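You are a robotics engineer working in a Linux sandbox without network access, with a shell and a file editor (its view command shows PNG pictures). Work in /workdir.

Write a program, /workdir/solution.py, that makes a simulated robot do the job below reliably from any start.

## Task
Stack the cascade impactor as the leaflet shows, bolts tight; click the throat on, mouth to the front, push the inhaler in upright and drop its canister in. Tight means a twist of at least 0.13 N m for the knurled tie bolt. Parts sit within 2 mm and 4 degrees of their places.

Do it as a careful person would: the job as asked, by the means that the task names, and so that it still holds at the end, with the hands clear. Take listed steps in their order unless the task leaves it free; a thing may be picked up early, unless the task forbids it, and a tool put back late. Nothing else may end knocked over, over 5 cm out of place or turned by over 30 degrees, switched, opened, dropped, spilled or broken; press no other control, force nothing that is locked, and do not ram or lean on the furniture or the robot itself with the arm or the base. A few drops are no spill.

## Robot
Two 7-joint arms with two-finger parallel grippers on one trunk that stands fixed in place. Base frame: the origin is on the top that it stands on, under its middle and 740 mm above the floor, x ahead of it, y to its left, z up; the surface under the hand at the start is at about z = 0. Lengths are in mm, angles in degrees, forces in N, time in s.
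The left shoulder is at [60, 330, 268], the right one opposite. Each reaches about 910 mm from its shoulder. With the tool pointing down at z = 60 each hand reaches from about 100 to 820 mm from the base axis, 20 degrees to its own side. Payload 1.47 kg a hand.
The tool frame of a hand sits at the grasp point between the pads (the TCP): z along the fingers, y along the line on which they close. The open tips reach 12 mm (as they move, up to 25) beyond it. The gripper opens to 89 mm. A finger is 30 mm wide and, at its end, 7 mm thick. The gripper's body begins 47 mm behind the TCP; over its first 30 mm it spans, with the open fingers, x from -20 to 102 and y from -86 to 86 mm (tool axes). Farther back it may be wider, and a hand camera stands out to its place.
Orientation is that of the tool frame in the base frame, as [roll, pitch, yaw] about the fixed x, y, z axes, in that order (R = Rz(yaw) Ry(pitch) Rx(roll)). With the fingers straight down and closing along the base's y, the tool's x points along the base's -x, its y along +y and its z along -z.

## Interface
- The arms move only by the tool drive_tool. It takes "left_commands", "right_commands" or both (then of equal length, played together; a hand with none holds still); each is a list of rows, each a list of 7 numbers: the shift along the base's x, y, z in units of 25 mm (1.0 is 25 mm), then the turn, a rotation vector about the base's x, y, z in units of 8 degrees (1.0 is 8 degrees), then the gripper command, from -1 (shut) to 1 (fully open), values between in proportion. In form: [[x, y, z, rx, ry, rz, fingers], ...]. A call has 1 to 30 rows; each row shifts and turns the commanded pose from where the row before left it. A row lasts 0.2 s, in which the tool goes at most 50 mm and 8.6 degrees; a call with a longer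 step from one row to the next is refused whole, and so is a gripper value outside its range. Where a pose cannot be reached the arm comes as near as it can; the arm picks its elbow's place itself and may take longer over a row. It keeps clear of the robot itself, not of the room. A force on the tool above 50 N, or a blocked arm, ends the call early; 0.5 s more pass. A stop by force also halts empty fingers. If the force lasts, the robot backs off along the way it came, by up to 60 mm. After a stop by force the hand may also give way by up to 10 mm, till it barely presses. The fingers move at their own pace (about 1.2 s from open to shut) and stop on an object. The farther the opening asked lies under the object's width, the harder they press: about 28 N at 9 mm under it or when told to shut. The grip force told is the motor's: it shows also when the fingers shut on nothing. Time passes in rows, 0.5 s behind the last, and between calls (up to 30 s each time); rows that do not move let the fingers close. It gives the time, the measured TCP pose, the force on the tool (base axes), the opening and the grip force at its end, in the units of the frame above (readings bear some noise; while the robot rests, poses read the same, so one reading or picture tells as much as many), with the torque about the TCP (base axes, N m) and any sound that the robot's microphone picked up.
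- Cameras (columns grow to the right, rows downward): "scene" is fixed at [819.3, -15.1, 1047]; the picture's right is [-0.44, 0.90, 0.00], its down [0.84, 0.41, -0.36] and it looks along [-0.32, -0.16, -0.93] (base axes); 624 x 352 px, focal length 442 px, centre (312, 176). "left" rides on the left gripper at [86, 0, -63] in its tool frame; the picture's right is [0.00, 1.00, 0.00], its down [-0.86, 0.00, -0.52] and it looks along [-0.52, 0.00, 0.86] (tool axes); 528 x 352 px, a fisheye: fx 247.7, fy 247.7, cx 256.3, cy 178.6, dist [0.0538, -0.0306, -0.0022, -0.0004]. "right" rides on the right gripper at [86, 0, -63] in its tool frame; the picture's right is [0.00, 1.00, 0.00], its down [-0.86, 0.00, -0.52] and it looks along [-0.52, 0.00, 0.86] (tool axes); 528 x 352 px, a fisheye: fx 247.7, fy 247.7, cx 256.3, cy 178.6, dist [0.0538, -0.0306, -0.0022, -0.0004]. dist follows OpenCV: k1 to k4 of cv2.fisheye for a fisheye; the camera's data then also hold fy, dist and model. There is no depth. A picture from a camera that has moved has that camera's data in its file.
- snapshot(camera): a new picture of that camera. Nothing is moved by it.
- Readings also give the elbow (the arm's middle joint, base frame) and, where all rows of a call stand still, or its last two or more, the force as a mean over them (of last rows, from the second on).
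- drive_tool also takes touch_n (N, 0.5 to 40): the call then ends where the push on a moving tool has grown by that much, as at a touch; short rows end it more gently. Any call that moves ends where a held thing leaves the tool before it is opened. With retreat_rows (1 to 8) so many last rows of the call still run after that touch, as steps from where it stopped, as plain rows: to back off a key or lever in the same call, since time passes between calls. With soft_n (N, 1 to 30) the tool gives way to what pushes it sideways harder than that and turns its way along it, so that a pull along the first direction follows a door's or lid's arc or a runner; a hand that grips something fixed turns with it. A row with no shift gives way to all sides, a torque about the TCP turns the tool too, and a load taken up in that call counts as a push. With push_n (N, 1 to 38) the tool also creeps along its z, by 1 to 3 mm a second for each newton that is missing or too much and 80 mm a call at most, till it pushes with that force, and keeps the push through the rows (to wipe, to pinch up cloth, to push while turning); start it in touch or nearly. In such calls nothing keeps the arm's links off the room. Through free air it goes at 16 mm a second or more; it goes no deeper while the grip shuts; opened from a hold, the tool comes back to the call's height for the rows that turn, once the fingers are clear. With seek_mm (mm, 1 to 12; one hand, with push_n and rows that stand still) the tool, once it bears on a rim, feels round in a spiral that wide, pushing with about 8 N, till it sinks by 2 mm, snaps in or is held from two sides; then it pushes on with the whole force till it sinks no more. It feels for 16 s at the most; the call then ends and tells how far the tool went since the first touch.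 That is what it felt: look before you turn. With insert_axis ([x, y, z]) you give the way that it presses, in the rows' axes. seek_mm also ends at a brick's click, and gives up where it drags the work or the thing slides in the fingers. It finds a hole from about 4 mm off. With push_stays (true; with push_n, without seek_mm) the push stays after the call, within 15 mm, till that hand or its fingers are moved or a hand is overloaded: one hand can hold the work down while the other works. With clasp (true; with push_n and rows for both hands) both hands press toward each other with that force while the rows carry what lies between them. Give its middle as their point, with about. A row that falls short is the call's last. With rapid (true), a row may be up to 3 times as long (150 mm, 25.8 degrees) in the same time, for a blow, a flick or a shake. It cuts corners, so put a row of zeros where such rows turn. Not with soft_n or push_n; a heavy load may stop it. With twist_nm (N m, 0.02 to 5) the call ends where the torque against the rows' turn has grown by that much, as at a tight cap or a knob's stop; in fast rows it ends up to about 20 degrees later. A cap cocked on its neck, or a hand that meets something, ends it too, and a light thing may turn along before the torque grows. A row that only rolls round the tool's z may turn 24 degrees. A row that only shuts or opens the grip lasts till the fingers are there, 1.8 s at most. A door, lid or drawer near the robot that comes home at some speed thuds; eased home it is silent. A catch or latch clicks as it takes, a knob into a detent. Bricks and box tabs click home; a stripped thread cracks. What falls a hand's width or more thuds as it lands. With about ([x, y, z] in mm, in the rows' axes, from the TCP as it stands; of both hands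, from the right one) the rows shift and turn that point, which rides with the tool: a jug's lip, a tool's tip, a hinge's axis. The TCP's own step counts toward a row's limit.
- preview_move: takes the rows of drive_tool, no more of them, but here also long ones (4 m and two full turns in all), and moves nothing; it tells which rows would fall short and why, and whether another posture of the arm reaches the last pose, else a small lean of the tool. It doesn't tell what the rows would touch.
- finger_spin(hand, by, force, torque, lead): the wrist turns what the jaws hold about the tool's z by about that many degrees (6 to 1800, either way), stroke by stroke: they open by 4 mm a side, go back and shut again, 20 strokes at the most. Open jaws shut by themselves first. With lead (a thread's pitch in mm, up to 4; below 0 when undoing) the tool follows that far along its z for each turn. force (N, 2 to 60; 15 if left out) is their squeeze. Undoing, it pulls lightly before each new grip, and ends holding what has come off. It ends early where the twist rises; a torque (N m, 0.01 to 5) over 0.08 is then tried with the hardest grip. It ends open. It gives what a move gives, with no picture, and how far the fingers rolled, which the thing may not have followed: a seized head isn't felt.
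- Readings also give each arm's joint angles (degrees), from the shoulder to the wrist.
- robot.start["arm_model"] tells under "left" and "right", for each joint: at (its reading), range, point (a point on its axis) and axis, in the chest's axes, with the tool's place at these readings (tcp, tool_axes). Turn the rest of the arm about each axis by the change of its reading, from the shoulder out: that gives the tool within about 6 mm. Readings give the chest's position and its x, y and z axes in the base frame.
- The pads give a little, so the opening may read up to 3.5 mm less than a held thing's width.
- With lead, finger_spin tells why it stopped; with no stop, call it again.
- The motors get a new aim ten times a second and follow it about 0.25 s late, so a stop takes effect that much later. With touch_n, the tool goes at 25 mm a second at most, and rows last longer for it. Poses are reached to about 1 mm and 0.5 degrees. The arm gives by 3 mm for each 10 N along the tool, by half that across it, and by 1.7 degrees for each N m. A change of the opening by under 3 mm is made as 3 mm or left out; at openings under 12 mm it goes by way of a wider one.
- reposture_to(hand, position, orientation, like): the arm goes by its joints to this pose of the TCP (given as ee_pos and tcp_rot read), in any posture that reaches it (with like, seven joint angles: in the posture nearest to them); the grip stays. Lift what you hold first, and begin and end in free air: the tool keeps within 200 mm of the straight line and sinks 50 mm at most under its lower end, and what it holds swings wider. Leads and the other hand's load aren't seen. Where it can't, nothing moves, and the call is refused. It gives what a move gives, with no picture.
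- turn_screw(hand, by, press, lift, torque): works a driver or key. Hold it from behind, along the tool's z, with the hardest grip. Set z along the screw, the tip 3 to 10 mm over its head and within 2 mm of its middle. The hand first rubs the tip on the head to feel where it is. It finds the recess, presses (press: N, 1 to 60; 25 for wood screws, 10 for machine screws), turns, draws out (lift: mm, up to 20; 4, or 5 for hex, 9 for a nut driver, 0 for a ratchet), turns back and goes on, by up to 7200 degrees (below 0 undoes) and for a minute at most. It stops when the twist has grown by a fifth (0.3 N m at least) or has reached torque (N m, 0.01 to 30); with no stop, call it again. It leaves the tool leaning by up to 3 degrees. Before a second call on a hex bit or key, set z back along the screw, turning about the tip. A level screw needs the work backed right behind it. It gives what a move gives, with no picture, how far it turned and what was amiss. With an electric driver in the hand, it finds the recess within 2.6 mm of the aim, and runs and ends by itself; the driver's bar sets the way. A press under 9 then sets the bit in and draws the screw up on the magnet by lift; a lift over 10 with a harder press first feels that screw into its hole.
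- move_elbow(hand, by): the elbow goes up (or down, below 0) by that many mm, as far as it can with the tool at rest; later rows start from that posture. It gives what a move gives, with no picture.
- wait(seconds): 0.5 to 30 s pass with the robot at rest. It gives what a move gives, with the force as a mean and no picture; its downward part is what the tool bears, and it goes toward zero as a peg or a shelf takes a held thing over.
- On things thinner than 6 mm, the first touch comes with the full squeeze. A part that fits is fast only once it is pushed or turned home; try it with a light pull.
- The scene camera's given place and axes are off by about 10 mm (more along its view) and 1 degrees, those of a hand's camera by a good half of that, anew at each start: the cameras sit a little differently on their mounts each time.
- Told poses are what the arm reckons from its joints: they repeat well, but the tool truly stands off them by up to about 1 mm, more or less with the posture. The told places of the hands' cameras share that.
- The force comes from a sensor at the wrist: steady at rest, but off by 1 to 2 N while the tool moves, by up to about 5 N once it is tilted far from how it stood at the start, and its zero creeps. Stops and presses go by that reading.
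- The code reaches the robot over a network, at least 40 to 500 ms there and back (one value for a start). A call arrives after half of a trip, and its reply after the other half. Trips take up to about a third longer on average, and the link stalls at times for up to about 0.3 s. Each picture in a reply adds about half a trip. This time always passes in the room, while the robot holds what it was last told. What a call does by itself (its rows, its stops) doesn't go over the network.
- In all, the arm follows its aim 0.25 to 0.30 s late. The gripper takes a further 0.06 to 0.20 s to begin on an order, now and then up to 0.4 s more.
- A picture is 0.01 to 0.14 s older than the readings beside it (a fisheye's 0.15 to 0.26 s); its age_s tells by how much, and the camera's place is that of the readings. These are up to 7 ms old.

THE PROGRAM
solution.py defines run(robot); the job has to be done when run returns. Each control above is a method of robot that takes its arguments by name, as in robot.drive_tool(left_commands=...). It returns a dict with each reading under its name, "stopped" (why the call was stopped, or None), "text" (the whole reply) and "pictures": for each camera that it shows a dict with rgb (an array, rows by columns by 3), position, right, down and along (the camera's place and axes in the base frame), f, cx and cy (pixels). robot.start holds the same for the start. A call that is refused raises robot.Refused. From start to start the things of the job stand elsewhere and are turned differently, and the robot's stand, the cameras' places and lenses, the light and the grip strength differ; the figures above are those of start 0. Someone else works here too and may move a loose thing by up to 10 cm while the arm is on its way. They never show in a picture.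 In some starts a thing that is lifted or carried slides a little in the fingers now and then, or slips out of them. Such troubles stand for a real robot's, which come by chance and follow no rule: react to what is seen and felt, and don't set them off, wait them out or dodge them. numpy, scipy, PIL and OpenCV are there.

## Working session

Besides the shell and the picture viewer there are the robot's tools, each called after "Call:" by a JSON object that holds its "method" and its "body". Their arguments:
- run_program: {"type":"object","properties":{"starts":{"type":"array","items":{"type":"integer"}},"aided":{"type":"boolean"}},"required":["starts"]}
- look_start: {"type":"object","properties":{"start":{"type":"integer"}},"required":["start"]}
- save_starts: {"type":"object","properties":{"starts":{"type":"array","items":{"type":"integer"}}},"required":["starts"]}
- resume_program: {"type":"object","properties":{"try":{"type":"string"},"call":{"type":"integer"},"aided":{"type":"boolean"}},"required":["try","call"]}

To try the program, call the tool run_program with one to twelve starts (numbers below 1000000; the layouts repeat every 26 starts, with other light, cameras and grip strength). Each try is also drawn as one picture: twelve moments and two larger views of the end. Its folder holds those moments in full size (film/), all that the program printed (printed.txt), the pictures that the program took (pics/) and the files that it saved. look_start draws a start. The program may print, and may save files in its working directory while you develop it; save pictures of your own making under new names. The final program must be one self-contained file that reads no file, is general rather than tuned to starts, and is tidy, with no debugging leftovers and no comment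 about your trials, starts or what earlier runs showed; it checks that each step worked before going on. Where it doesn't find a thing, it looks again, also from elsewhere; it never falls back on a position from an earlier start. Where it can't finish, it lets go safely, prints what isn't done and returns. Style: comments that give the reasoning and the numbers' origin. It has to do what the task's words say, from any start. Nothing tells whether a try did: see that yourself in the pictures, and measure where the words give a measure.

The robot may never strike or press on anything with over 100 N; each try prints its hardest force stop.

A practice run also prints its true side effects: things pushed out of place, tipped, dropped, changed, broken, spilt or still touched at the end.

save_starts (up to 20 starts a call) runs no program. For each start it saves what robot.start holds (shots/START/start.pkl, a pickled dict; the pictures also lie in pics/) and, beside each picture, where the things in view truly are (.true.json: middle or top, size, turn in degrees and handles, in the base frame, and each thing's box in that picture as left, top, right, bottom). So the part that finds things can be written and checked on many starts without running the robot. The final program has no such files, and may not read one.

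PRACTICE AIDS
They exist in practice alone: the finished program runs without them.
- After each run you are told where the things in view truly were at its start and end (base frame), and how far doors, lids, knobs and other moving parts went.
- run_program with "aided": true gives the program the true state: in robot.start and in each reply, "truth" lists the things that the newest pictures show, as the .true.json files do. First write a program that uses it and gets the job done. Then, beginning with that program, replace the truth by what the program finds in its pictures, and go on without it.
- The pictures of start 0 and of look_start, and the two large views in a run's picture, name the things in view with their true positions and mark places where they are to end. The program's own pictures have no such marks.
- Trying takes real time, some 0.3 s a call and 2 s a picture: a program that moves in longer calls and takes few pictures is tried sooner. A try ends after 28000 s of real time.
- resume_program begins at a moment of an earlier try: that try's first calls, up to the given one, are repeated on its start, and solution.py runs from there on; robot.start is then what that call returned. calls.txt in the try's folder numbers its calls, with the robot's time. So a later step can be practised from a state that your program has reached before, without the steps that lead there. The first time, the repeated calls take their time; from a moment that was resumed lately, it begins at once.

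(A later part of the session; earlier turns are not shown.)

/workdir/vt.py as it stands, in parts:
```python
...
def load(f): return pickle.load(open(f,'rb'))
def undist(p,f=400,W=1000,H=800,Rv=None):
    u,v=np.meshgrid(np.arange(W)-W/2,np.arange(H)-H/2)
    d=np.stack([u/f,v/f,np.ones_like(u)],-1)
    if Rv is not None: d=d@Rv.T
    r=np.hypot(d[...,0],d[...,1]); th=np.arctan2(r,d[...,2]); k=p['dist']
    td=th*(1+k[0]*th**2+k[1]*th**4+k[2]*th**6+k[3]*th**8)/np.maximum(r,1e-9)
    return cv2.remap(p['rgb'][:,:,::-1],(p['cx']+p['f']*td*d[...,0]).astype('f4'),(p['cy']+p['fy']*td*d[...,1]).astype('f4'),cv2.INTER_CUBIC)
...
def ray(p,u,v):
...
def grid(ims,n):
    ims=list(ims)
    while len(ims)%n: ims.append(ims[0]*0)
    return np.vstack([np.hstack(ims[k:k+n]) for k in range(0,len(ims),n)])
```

Call:
{"method": "resume_program", "body": {"try": "013_start0", "call": 388, "aided": true}}

```text
start 0: the program ran to its end; ended at 731 s after 30 calls; force stops 0; side effects: none; picture: runs/016_start0/film.png
truly, at the start (base frame, mm): impactor base middle [529.0, -98.0, 26.0], turned 75.0 degrees; black filter cassette middle [624.0, 190.0, 14.0], turned 95.0 degrees; purple impactor stage middle [448.0, -441.0, 19.0], turned 95.0 degrees; collection cup middle [629.0, 122.0, 14.0], turned 95.0 degrees; blue impactor stage middle [535.0, -433.0, 19.0], turned 95.0 degrees; collection cup middle [635.0, 55.0, 14.0], turned 95.0 degrees; green impactor stage middle [440.0, -355.0, 19.0], turned 95.0 degrees; collection cup middle [606.0, -256.0, 14.0], turned 95.0 degrees; yellow impactor stage middle [520.0, -262.0, 19.0], turned 95.0 degrees; collection cup middle [614.0, -340.0, 14.0], turned 95.0 degrees; orange impactor stage middle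 [433.0, -270.0, 19.0], turned 95.0 degrees; collection cup middle [621.0, -425.0, 14.0], turned 95.0 degrees; red impactor stage middle [527.0, -348.0, 19.0], turned 95.0 degrees; inlet cone middle [459.0, 77.0, 26.0], turned 95.0 degrees; test inhaler middle [557.0, 61.0, 36.0], turned 95.0 degrees; test canister middle [553.0, 158.0, 36.0], turned 95.0 degrees
truly, at the end (base frame, mm): impactor base middle [531.0, -102.0, 26.0], turned 69.0 degrees; purple impactor stage middle [541.0, -106.0, 31.0], turned 89.0 degrees; blue impactor stage middle [541.0, -106.0, 49.0], turned 88.0 degrees; green impactor stage middle [539.0, -106.0, 67.0], turned 88.0 degrees; collection cup middle [561.0, -295.0, 14.0], turned 97.0 degrees; yellow impactor stage middle [540.0, -106.0, 85.0], turned 87.0 degrees; orange impactor stage middle [541.0, -105.0, 103.0], turned 89.0 degrees; red impactor stage middle [541.0, -105.0, 121.0], turned 90.0 degrees; inlet cone middle [541.0, -105.0, 145.0], turned 69.0 degrees; test inhaler middle [583.0, -118.0, 199.0], turned 74.0 degrees; test canister middle [553.0, 158.0, 36.0], turned 95.0 degrees; knurled tie bolt middle [557.0, -65.0, 103.0], turned -58.0 degrees; knurled tie bolt middle [526.0, -146.0, 103.0], turned -39.0 degrees; throat middle [551.0, -108.0, 176.0], turned 70.0 degrees; inlet board middle [532.0, 145.0, 33.0], turned 95.0 degrees; stage board middle [524.0, -348.0, 4.0], turned 95.0 degrees
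61 -0.1 ] [-0.52  0.38  0.2 ]
pre t 697.2 left [480.4, -75.0, 195.9] [125.0, -0.1, 48.1] F [0.5, 1.1, 1.0] M [-0.03, 0.14, -0.11] op 0.0 19.0 {}
[-0.11  0.62 -1.1 ] [-74.1, -19.7, 121.3, 120.5, 144.7, 7.0, -37.4]
STOP stopped in row 13 (left hand): the force on the tool changed by as much as was asked; the commanded pose now lies on the row's line, as far along as the tool got
at t 701.0 left [500.8, -81.0, 196.8] [125.0, -0.1, 48.1] F [-0.4, 1.5, 1.4] M [-0.03, 0.16, -0.13] op 0.0 19.3 {}
[-9.01  0.05 -0.2 ]
      [('impactor ', [528.0, -98.0, 26.0], 73.0, 0), ('test inha', [580.0, -112.0, 199.0], 75.0, 0), ('throat', [549.0, -103.0, 176.0], 75.0, 0)]
0 R [ 1.25 -0.65 -0.1 ] [ 2.14  0.89 -0.4 ] [-179.8, -0.1, -15.5] L [0.51 0.03 0.  ] [-2.64  1.36  1.8 ] None None
1 R [ 1.04 -0.6   0.2 ] [ 3.37  1.73 -0.8 ] [-179.8, -0.1, -15.5] L [ 1.02  0.07 -0.2 ] [-4.82  0.99  2.1 ] None None
2 R [ 0.94 -0.63  0.4 ] [ 7.11  2.84 -1.6 ] [-179.8, -0.3, -15.6] L [ 1.33  0.05 -0.2 ] [-7.07  2.04  2.7 ] None None
3 R [ 0.89 -0.85  0.6 ] [11.09  3.8  -2.8 ] [-179.7, -0.5, -15.7] L [ 1.55  0.   -0.2 ] [-9.22  1.57  3.5 ] None None
4 R [ 1.06 -1.84  0.5 ] [14.59  3.5  -2.4 ] [-179.8, -0.7, -15.9] L [ 2.04 -0.28 -0.2 ] [-11.48   1.89   4.4 ] None None
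5 R [ 1.19 -2.32  0.7 ] [16.4   2.94 -3.4 ] [-179.8, -0.8, -16.0] L [ 2.31 -0.52 -0.2 ] [-14.13   2.12   5.3 ] None None
6 R [ 0.68 -2.77  1.1 ] [17.89  3.55 -3.7 ] [-179.8, -1.0, -16.0] L [ 2.05 -0.69 -0.1 ] [-15.83   2.28   5.7 ] None None
7 R [ 0.86 -4.58  1.5 ] [20.62  3.04 -4.4 ] [-179.8, -1.2, -16.2] L [ 2.91 -1.19  0.  ] [-18.14   2.8    6.5 ] None None
8 R [ 1.03 -4.85  1.5 ] [22.81  2.18 -4.5 ] [-179.9, -1.3, -16.2] L [ 3.25 -1.3   0.  ] [-19.97   3.04   8.6 ] None None
9 R [ 0.78 -5.43  1.8 ] [24.78  2.19 -4.8 ] [-179.8, -1.4, -16.3] L [ 3.3 -1.5  0.1] [-22.34   2.61   7.8 ] None None
10 R [ 0.91 -6.33  2.  ] [27.81  2.07 -6.  ] [-179.9, -1.6, -16.4] L [ 3.51 -2.27 -0.1 ] [-25.8    3.54  10.2 ] None None
      [('impactor ', [531.0, -101.0, 26.0], 69.0, 1), ('test inha', [578.0, -117.0, 201.0], 74.0, 1), ('throat', [549.0, -107.0, 176.0], 70.0, 1)]
back R [ 3.6  -5.92  0.7 ] [ 4.06 -5.12  1.3 ] L [ 1.78  1.1  -0.1 ] [0.08 1.26 0.9 ]
      [('impactor ', [531.0, -102.0, 26.0], 69.0, 0), ('inlet con', [541.0, -105.0, 145.0], 69.0, 0), ('test inha', [583.0, -118.0, 199.0], 74.0, 3), ('knurled t', [557.0, -65.0, 103.0], -58.0, 0), ('knurled t', [526.0, -146.0, 103.0], -39.0, 0), ('throat', [551.0, -108.0, 176.0], 70.0, 0)]
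```

```bash
cd /workdir && cat runs/016_start0/printed.txt | cut -c1-420
```

```text
[[-0.67 -0.43  0.61]
 [-0.74  0.38 -0.55]
 [ 0.   -0.82 -0.57]]
turned t 686.8 left [350.3, 150.4, 259.5] [124.9, 0.0, 47.8] F [0.6, 1.1, 0.9] M [-0.04, 0.14, -0.13] op 0.0 19.8 {}
[22.0, -62.8, 17.7, 177.0, 70.7, 19.7, 27.0]
in t 694.1 right [590.8, -115.2, 204.0] [-179.8, 0.1, -15.4] F [-0.4, 0.5, 0.2] M [-0.04, -0.04, 0.0] op 28.3 27.6 {}
[ 1.76 -0.61 -0.1 ] [-0.52  0.38  0.2 ]
pre t 697.2 left [480.4, -75.0, 195.9] [125.0, -0.1, 48.1] F [0.5, 1.1, 1.0] M [-0.03, 0.14, -0.11] op 0.0 19.0 {}
[-0.11  0.62 -1.1 ] [-74.1, -19.7, 121.3, 120.5, 144.7, 7.0, -37.4]
STOP stopped in row 13 (left hand): the force on the tool changed by as much as was asked; the commanded pose now lies on the row's line, as far along as the tool got
at t 701.0 left [500.8, -81.0, 196.8] [125.0, -0.1, 48.1] F [-0.4, 1.5, 1.4] M [-0.03, 0.16, -0.13] op 0.0 19.3 {}
[-9.01  0.05 -0.2 ]
      [('impactor ', [528.0, -98.0, 26.0], 73.0, 0), ('test inha', [580.0, -112.0, 199.0], 75.0, 0), ('throat', [549.0, -103.0, 176.0], 75.0, 0)]
0 R [ 1.25 -0.65 -0.1 ] [ 2.14  0.89 -0.4 ] [-179.8, -0.1, -15.5] L [0.51 0.03 0.  ] [-2.64  1.36  1.8 ] None None
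1 R [ 1.04 -0.6   0.2 ] [ 3.37  1.73 -0.8 ] [-179.8, -0.1, -15.5] L [ 1.02  0.07 -0.2 ] [-4.82  0.99  2.1 ] None None
2 R [ 0.94 -0.63  0.4 ] [ 7.11  2.84 -1.6 ] [-179.8, -0.3, -15.6] L [ 1.33  0.05 -0.2 ] [-7.07  2.04  2.7 ] None None
3 R [ 0.89 -0.85  0.6 ] [11.09  3.8  -2.8 ] [-179.7, -0.5, -15.7] L [ 1.55  0.   -0.2 ] [-9.22  1.57  3.5 ] None None
4 R [ 1.06 -1.84  0.5 ] [14.59  3.5  -2.4 ] [-179.8, -0.7, -15.9] L [ 2.04 -0.28 -0.2 ] [-11.48   1.89   4.4 ] None None
5 R [ 1.19 -2.32  0.7 ] [16.4   2.94 -3.4 ] [-179.8, -0.8, -16.0] L [ 2.31 -0.52 -0.2 ] [-14.13   2.12   5.3 ] None None
6 R [ 0.68 -2.77  1.1 ] [17.89  3.55 -3.7 ] [-179.8, -1.0, -16.0] L [ 2.05 -0.69 -0.1 ] [-15.83   2.28   5.7 ] None None
7 R [ 0.86 -4.58  1.5 ] [20.62  3.04 -4.4 ] [-179.8, -1.2, -16.2] L [ 2.91 -1.19  0.  ] [-18.14   2.8    6.5 ] None None
8 R [ 1.03 -4.85  1.5 ] [22.81  2.18 -4.5 ] [-179.9, -1.3, -16.2] L [ 3.25 -1.3   0.  ] [-19.97   3.04   8.6 ] None None
9 R [ 0.78 -5.43  1.8 ] [24.78  2.19 -4.8 ] [-179.8, -1.4, -16.3] L [ 3.3 -1.5  0.1] [-22.34   2.61   7.8 ] None None
10 R [ 0.91 -6.33  2.  ] [27.81  2.07 -6.  ] [-179.9, -1.6, -16.4] L [ 3.51 -2.27 -0.1 ] [-25.8    3.54  10.2 ] None None
      [('impactor ', [531.0, -101.0, 26.0], 69.0, 1), ('test inha', [578.0, -117.0, 201.0], 74.0, 1), ('throat', [549.0, -107.0, 176.0], 70.0, 1)]
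back R [ 3.6  -5.92  0.7 ] [ 4.06 -5.12  1.3 ] L [ 1.78  1.1  -0.1 ] [0.08 1.26 0.9 ]
      [('impactor ', [531.0, -102.0, 26.0], 69.0, 0), ('inlet con', [541.0, -105.0, 145.0], 69.0, 0), ('test inha', [583.0, -118.0, 199.0], 74.0, 3), ('knurled t', [557.0, -65.0, 103.0], -58.0, 0), ('knurled t', [526.0, -146.0, 103.0], -39.0, 0), ('throat', [551.0, -108.0, 176.0], 70.0, 0)]
```

```bash
cd /workdir && ls start0/pics pics; python -c "
import json
d=json.load(open('shots/0/pics/000_left.true.json')) if __import__('os').path.exists('shots/0/pics/000_left.true.json') else None
print(json.dumps(d)[:3000])
"; python -c "
import cv2
a=cv2.imread('v/leaflet.png'); print(a.shape)"
```

```text
pics:

start0/pics:
000_left.json
000_left.png
000_right.json
000_right.png
000_scene.json
000_scene.png
{"time_s": 0.0, "things": [{"name": "impactor base", "centre": [529.0, -98.0, 26.0], "size": [130.0, 112.0, 52.0], "yaw": 75.0, "tilt": 0, "foot_top_z": [0.0, 52.0], "box": [132, 113, 221, 190]}, {"name": "black filter cassette", "centre": [624.0, 190.0, 14.0], "size": [36.0, 36.0, 12.0], "yaw": 95.0, "tilt": 0, "foot_top_z": [8.0, 20.0], "box": [342, 192, 365, 213]}, {"name": "purple impactor stage", "centre": [448.0, -441.0, 19.0], "size": [54.0, 54.0, 22.0], "yaw": 95.0, "tilt": 0, "foot_top_z": [8.0, 31.0], "box": [0, 102, 27, 138]}, {"name": "collection cup", "centre": [629.0, 122.0, 14.0], "size": [36.0, 36.0, 12.0], "yaw": 95.0, "tilt": 0, "foot_top_z": [8.0, 20.0], "box": [304, 195, 326, 216]}, {"name": "blue impactor stage", "centre": [535.0, -433.0, 19.0], "size": [54.0, 54.0, 22.0], "yaw": 95.0, "tilt": 0, "foot_top_z": [8.0, 31.0], "box": [16, 145, 39, 175]}, {"name": "collection cup", "centre": [635.0, 55.0, 14.0], "size": [36.0, 36.0, 12.0], "yaw": 95.0, "tilt": 0, "foot_top_z":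 [8.0, 20.0], "box": [264, 198, 286, 219]}, {"name": "green impactor stage", "centre": [440.0, -355.0, 19.0], "size": [54.0, 54.0, 22.0], "yaw": 95.0, "tilt": 0, "foot_top_z": [8.0, 31.0], "box": [21, 91, 52, 131]}, {"name": "collection cup", "centre": [606.0, -256.0, 14.0], "size": [36.0, 36.0, 12.0], "yaw": 95.0, "tilt": 0, "foot_top_z": [8.0, 20.0], "box": [92, 182, 112, 203]}, {"name": "yellow impactor stage", "centre": [520.0, -262.0, 19.0], "size": [54.0, 54.0, 22.0], "yaw": 95.0, "tilt": 0, "foot_top_z": [8.0, 31.0], "box": [68, 131, 101, 167]}, {"name": "collection cup", "centre": [614.0, -340.0, 14.0], "size": [36.0, 36.0, 12.0], "yaw": 95.0, "tilt": 0, "foot_top_z": [8.0, 20.0], "box": [62, 185, 79, 203]}, {"name": "orange impactor stage", "centre": [433.0, -270.0, 19.0], "size": [54.0, 54.0, 22.0], "yaw": 95.0, "tilt": 0, "foot_top_z": [8.0, 31.0], "box": [49, 78, 87, 121]}, {"name": "collection cup", "centre": [621.0, -425.0, 14.0], "size": [36.0, 36.0, 12.0], "yaw": 95.0, "tilt": 0, "foot_top_z": [8.0, 20.0], "box": [38, 187, 52, 205]}, {"name": "red impactor stage", "centre": [527.0, -348.0, 19.0], "size": [54.0, 54.0, 22.0], "yaw": 95.0, "tilt": 0, "foot_top_z": [8.0, 31.0], "box": [38, 138, 66, 171]}, {"name": "inlet cone", "centre": [459.0, 77.0, 26.0], "size": [108.0, 54.0, 36.0], "yaw": 95.0, "tilt": 0, "foot_top_z": [8.0, 44.0], "box": [254, 81, 338, 125]}, {"name": "test inhaler", "centre": [557.0, 61.0, 36.0], "size": [29.0, 45.0, 56.0], "yaw": 95.0, "tilt": 0, "foot_top_z": [8.0, 64.0], "box": [272, 153, 294, 199]}, {"name": "test canister", "centre": [553.0, 158.0, 36.0], "size": [23.0, 23.0, 55.0], "yaw": 95.0, "tilt": 0, "foot_top_z": [8.0, 63.0], "box": [337, 158, 362, 189]}]}
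(1360, 1900, 3)
```

View /workdir/v/leaflet.png

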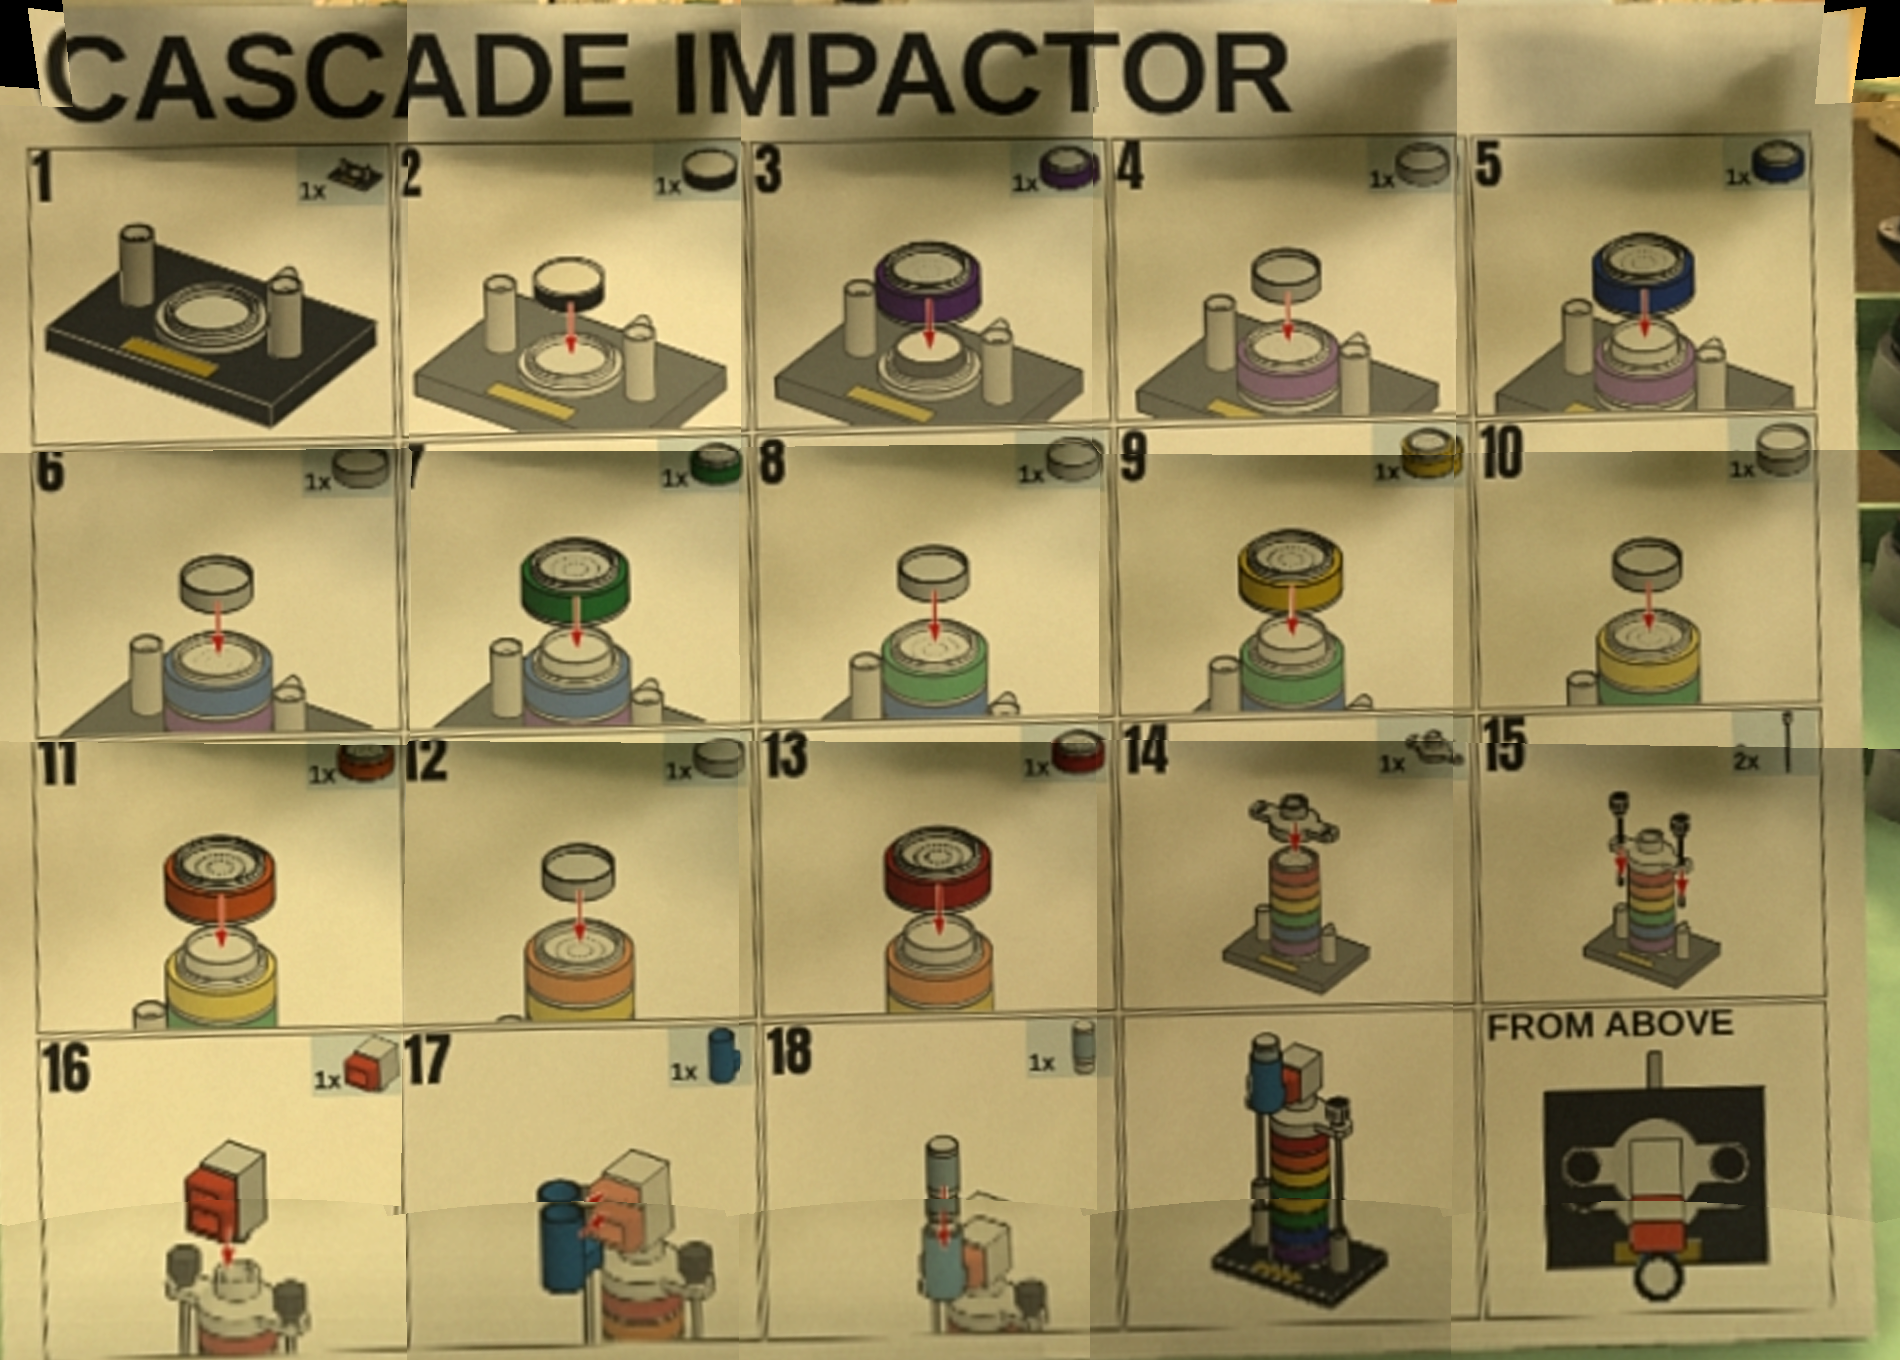

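```bash
cd /workdir && ls runs/003_start0 runs/004_start0 runs/005_start0 | head -80; ls v
```

```text
runs/003_start0:
calls.txt
film
film.png
leaf240.pkl
leaf320.pkl
leaf400.pkl
leafb240.pkl
leafb320.pkl
leafb400.pkl
pics
printed.txt
solution.py

runs/004_start0:
calls.txt
film
film.png
leaf00.pkl
leaf01.pkl
leaf02.pkl
leaf03.pkl
leaf04.pkl
leaf05.pkl
leaf06.pkl
leaf07.pkl
leaf08.pkl
leaf09.pkl
leaf10.pkl
leaf11.pkl
leaf12.pkl
leaf13.pkl
leaf14.pkl
leaf15.pkl
leaf16.pkl
leaf17.pkl
leaf18.pkl
leaf19.pkl
pics
printed.txt
solution.py

runs/005_start0:
base0.pkl
base1.pkl
base2.pkl
base3.pkl
bolt0.pkl
bolt1.pkl
calls.txt
can0.pkl
can1.pkl
cone0.pkl
cone1.pkl
cups0.pkl
cups1.pkl
film
film.png
inh0.pkl
inh1.pkl
pics
printed.txt
solution.py
thr0.pkl
thr1.pkl
a.png
b.png
leaflet.png
sc0.png
sc1.png
sc2.png
```

```bash
cd /workdir && python -c "
from vt import *
ims=[]
for i in range(20):
    p=load('runs/004_start0/leaf%02d.pkl'%i); im=cv2.resize(p['rgb'][:,:,::-1],None,fx=.7,fy=.7); cv2.putText(im,str(i),(5,20),0,.7,(0,255,255),2); ims.append(im)
cv2.imwrite('v/a.png',grid(ims,5))
"
```

```text
(no output)
```

View /workdir/v/a.png

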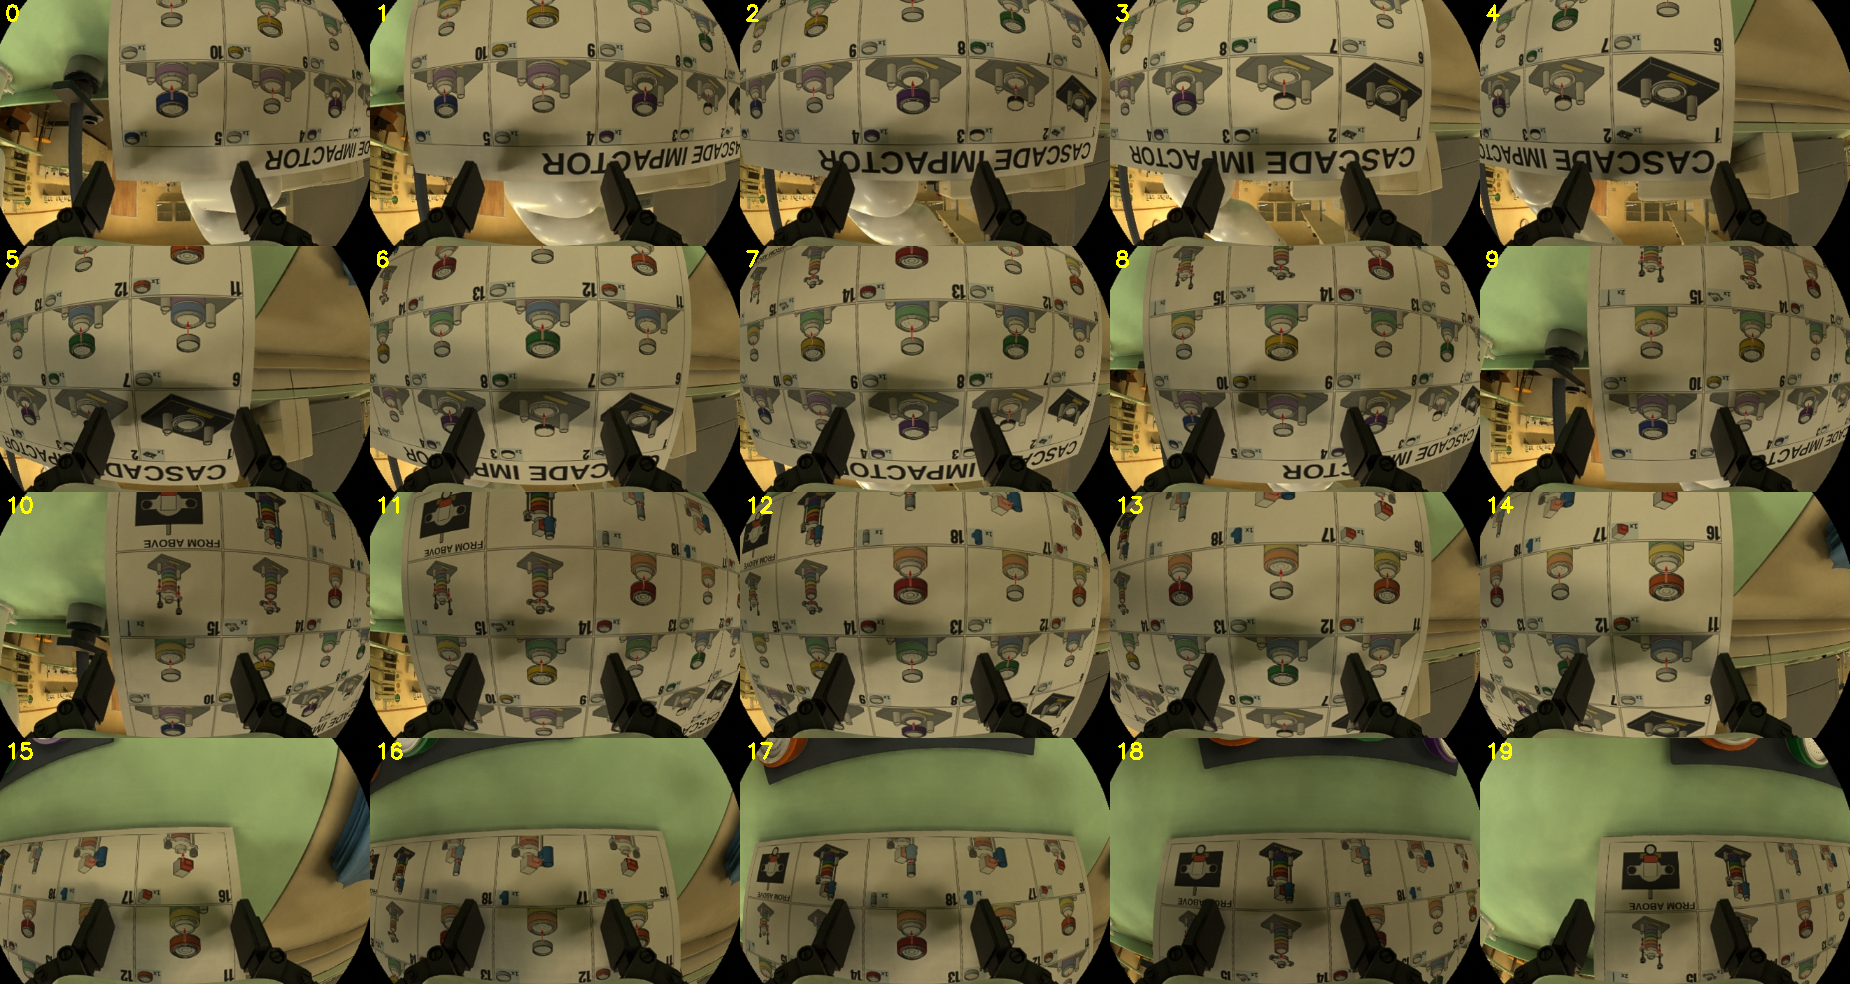

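```bash
cd /workdir && python -c "
from vt import *
from scipy.spatial.transform import Rotation as Rot
p=load('runs/004_start0/leaf19.pkl')
d=ray(p,244,185)@np.array([p['right'],p['down'],p['along']]).T
Rv=Rot.align_vectors([d],[[0,0,1]])[0].as_matrix()
im=undist(p,f=2600,W=1100,H=900,Rv=Rv)
im=np.clip(255*(im/170.)**.8,0,255).astype('u1')
cv2.imwrite('v/a.png',im)
print(p['position'])
"; grep -n "leaf" runs/004_start0/solution.py
```

```text
[ 402.4 -218.4  141.9]
47:            b.snap('right','leaf%02d'%k); k+=1
51:        b.snap('right','leaf%02d'%k); k+=1
```

View /workdir/v/a.png

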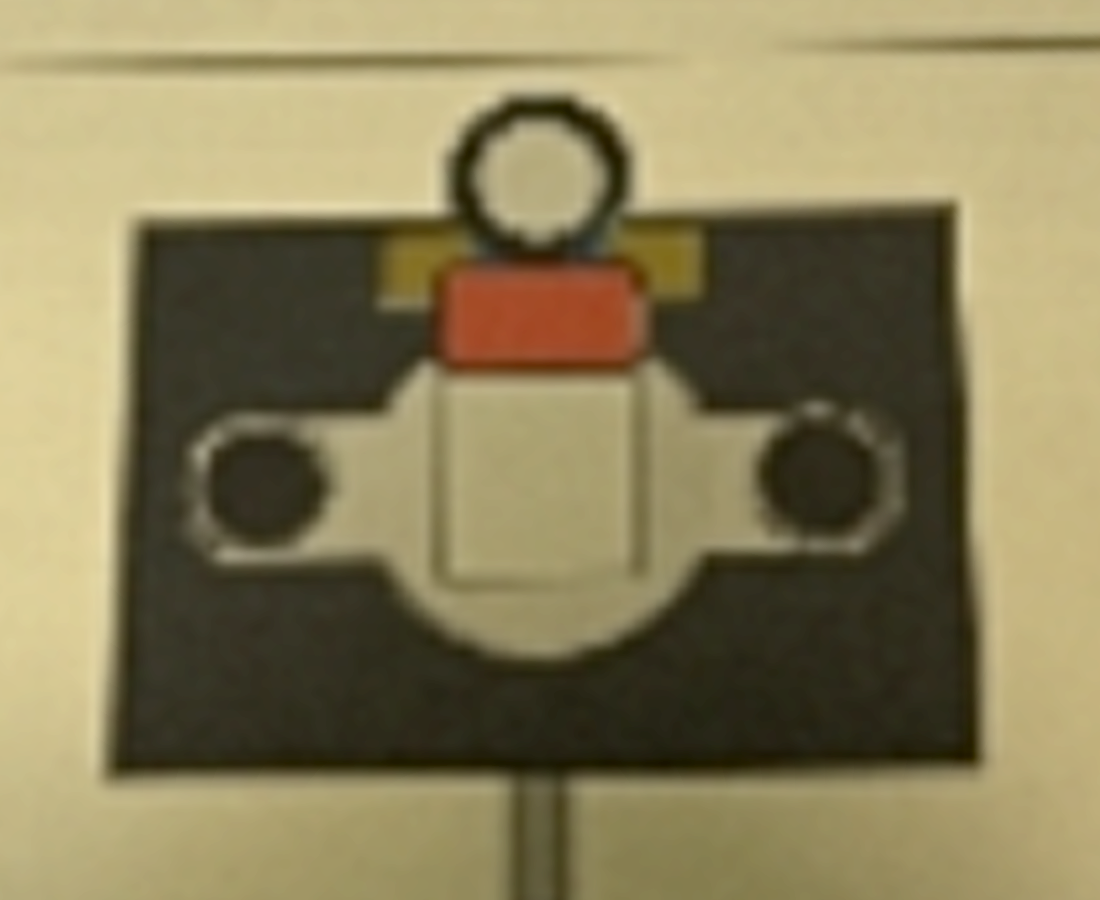

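```bash
cd /workdir && python -c "
import cv2,numpy as np
H=cv2.getPerspectiveTransform(np.float32([(133,218),(957,203),(981,766),(106,779)]),np.float32([(-65.3,45.3),(65.3,45.3),(65.3,-45.3),(-65.3,-45.3)]))
for n,p in dict(can=(540,178),tubefront=(540,94),adfront=(540,262),adback=(541,371),blockback=(542,582),b1=(265,486),b2=(819,478),cone=(542,660)).items(): print(n,cv2.perspectiveTransform(np.float32([[p]]),H)[0,0].round(1))
"
```

```text
can [-0.6 50.9]
tubefront [-0.7 65.5]
adfront [-0.6 36.5]
adback [-0.4 18.3]
blockback [ -0.1 -15.8]
b1 [-42.9   0.3]
b2 [42.4  0.1]
cone [ -0.1 -28. ]
```

```bash
cd /workdir && python -c "
from vt import *
ims=[]
for f in ['runs/013_start0/sq_shut.pkl','runs/015_start0/sq1.pkl','runs/016_start0/L_in.pkl','runs/016_start0/L_at.pkl']:
    p=load(f); im=p['rgb'][:,:,::-1][190:340,190:370]; im=(255*(im/255.)**.6).astype('u1'); im=cv2.resize(im,None,fx=5,fy=5,interpolation=cv2.INTER_CUBIC); ims.append(im)
cv2.imwrite('v/a.png',grid(ims,2))
"; grep -l throat shots/*/pics/*.true.json | head -3; python - <<'EOF'
import json,glob
seen=set()
for f in glob.glob('/workdir/shots/*/pics/*.true.json'):
    for t in json.load(open(f))['things']:
        if t['name'] not in seen: seen.add(t['name']); print(t)
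EOF
```

```text
{'name': 'impactor base', 'centre': [535.0, -103.0, 26.0], 'size': [130.0, 112.0, 52.0], 'yaw': 73.0, 'tilt': 0, 'foot_top_z': [0.0, 52.0], 'box': [315, 136, 381, 190]}
{'name': 'black filter cassette', 'centre': [610.0, 189.0, 14.0], 'size': [36.0, 36.0, 12.0], 'yaw': 97.0, 'tilt': 0, 'foot_top_z': [8.0, 20.0], 'box': [469, 185, 487, 202]}
{'name': 'purple impactor stage', 'centre': [446.0, -426.0, 19.0], 'size': [54.0, 54.0, 22.0], 'yaw': 90.0, 'tilt': 0, 'foot_top_z': [8.0, 31.0], 'box': [198, 104, 223, 129]}
{'name': 'collection cup', 'centre': [617.0, 122.0, 14.0], 'size': [36.0, 36.0, 12.0], 'yaw': 97.0, 'tilt': 0, 'foot_top_z': [8.0, 20.0], 'box': [440, 188, 457, 205]}
{'name': 'blue impactor stage', 'centre': [533.0, -426.0, 19.0], 'size': [54.0, 54.0, 22.0], 'yaw': 90.0, 'tilt': 0, 'foot_top_z': [8.0, 31.0], 'box': [195, 141, 221, 166]}
{'name': 'green impactor stage', 'centre': [446.0, -340.0, 19.0], 'size': [54.0, 54.0, 22.0], 'yaw': 90.0, 'tilt': 0, 'foot_top_z': [8.0, 31.0], 'box': [235, 105, 260, 130]}
{'name': 'yellow impactor stage', 'centre': [533.0, -254.0, 19.0], 'size': [54.0, 54.0, 22.0], 'yaw': 90.0, 'tilt': 0, 'foot_top_z': [8.0, 31.0], 'box': [271, 143, 295, 168]}
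{'name': 'orange impactor stage', 'centre': [446.0, -254.0, 19.0], 'size': [54.0, 54.0, 22.0], 'yaw': 90.0, 'tilt': 0, 'foot_top_z': [8.0, 31.0], 'box': [273, 106, 297, 131]}
{'name': 'red impactor stage', 'centre': [533.0, -340.0, 19.0], 'size': [54.0, 54.0, 22.0], 'yaw': 90.0, 'tilt': 0, 'foot_top_z': [8.0, 31.0], 'box': [233, 142, 258, 167]}
{'name': 'inlet cone', 'centre': [449.0, 70.0, 26.0], 'size': [108.0, 54.0, 36.0], 'yaw': 97.0, 'tilt': 0, 'foot_top_z': [8.0, 44.0], 'box': [401, 112, 446, 136]}
{'name': 'test inhaler', 'centre': [548.0, 58.0, 36.0], 'size': [29.0, 45.0, 56.0], 'yaw': 97.0, 'tilt': 0, 'foot_top_z': [8.0, 64.0], 'box': [414, 154, 432, 175]}
{'name': 'test canister', 'centre': [540.0, 155.0, 36.0], 'size': [23.0, 23.0, 55.0], 'yaw': 97.0, 'tilt': 0, 'foot_top_z': [8.0, 63.0], 'box': [457, 154, 475, 168]}
```

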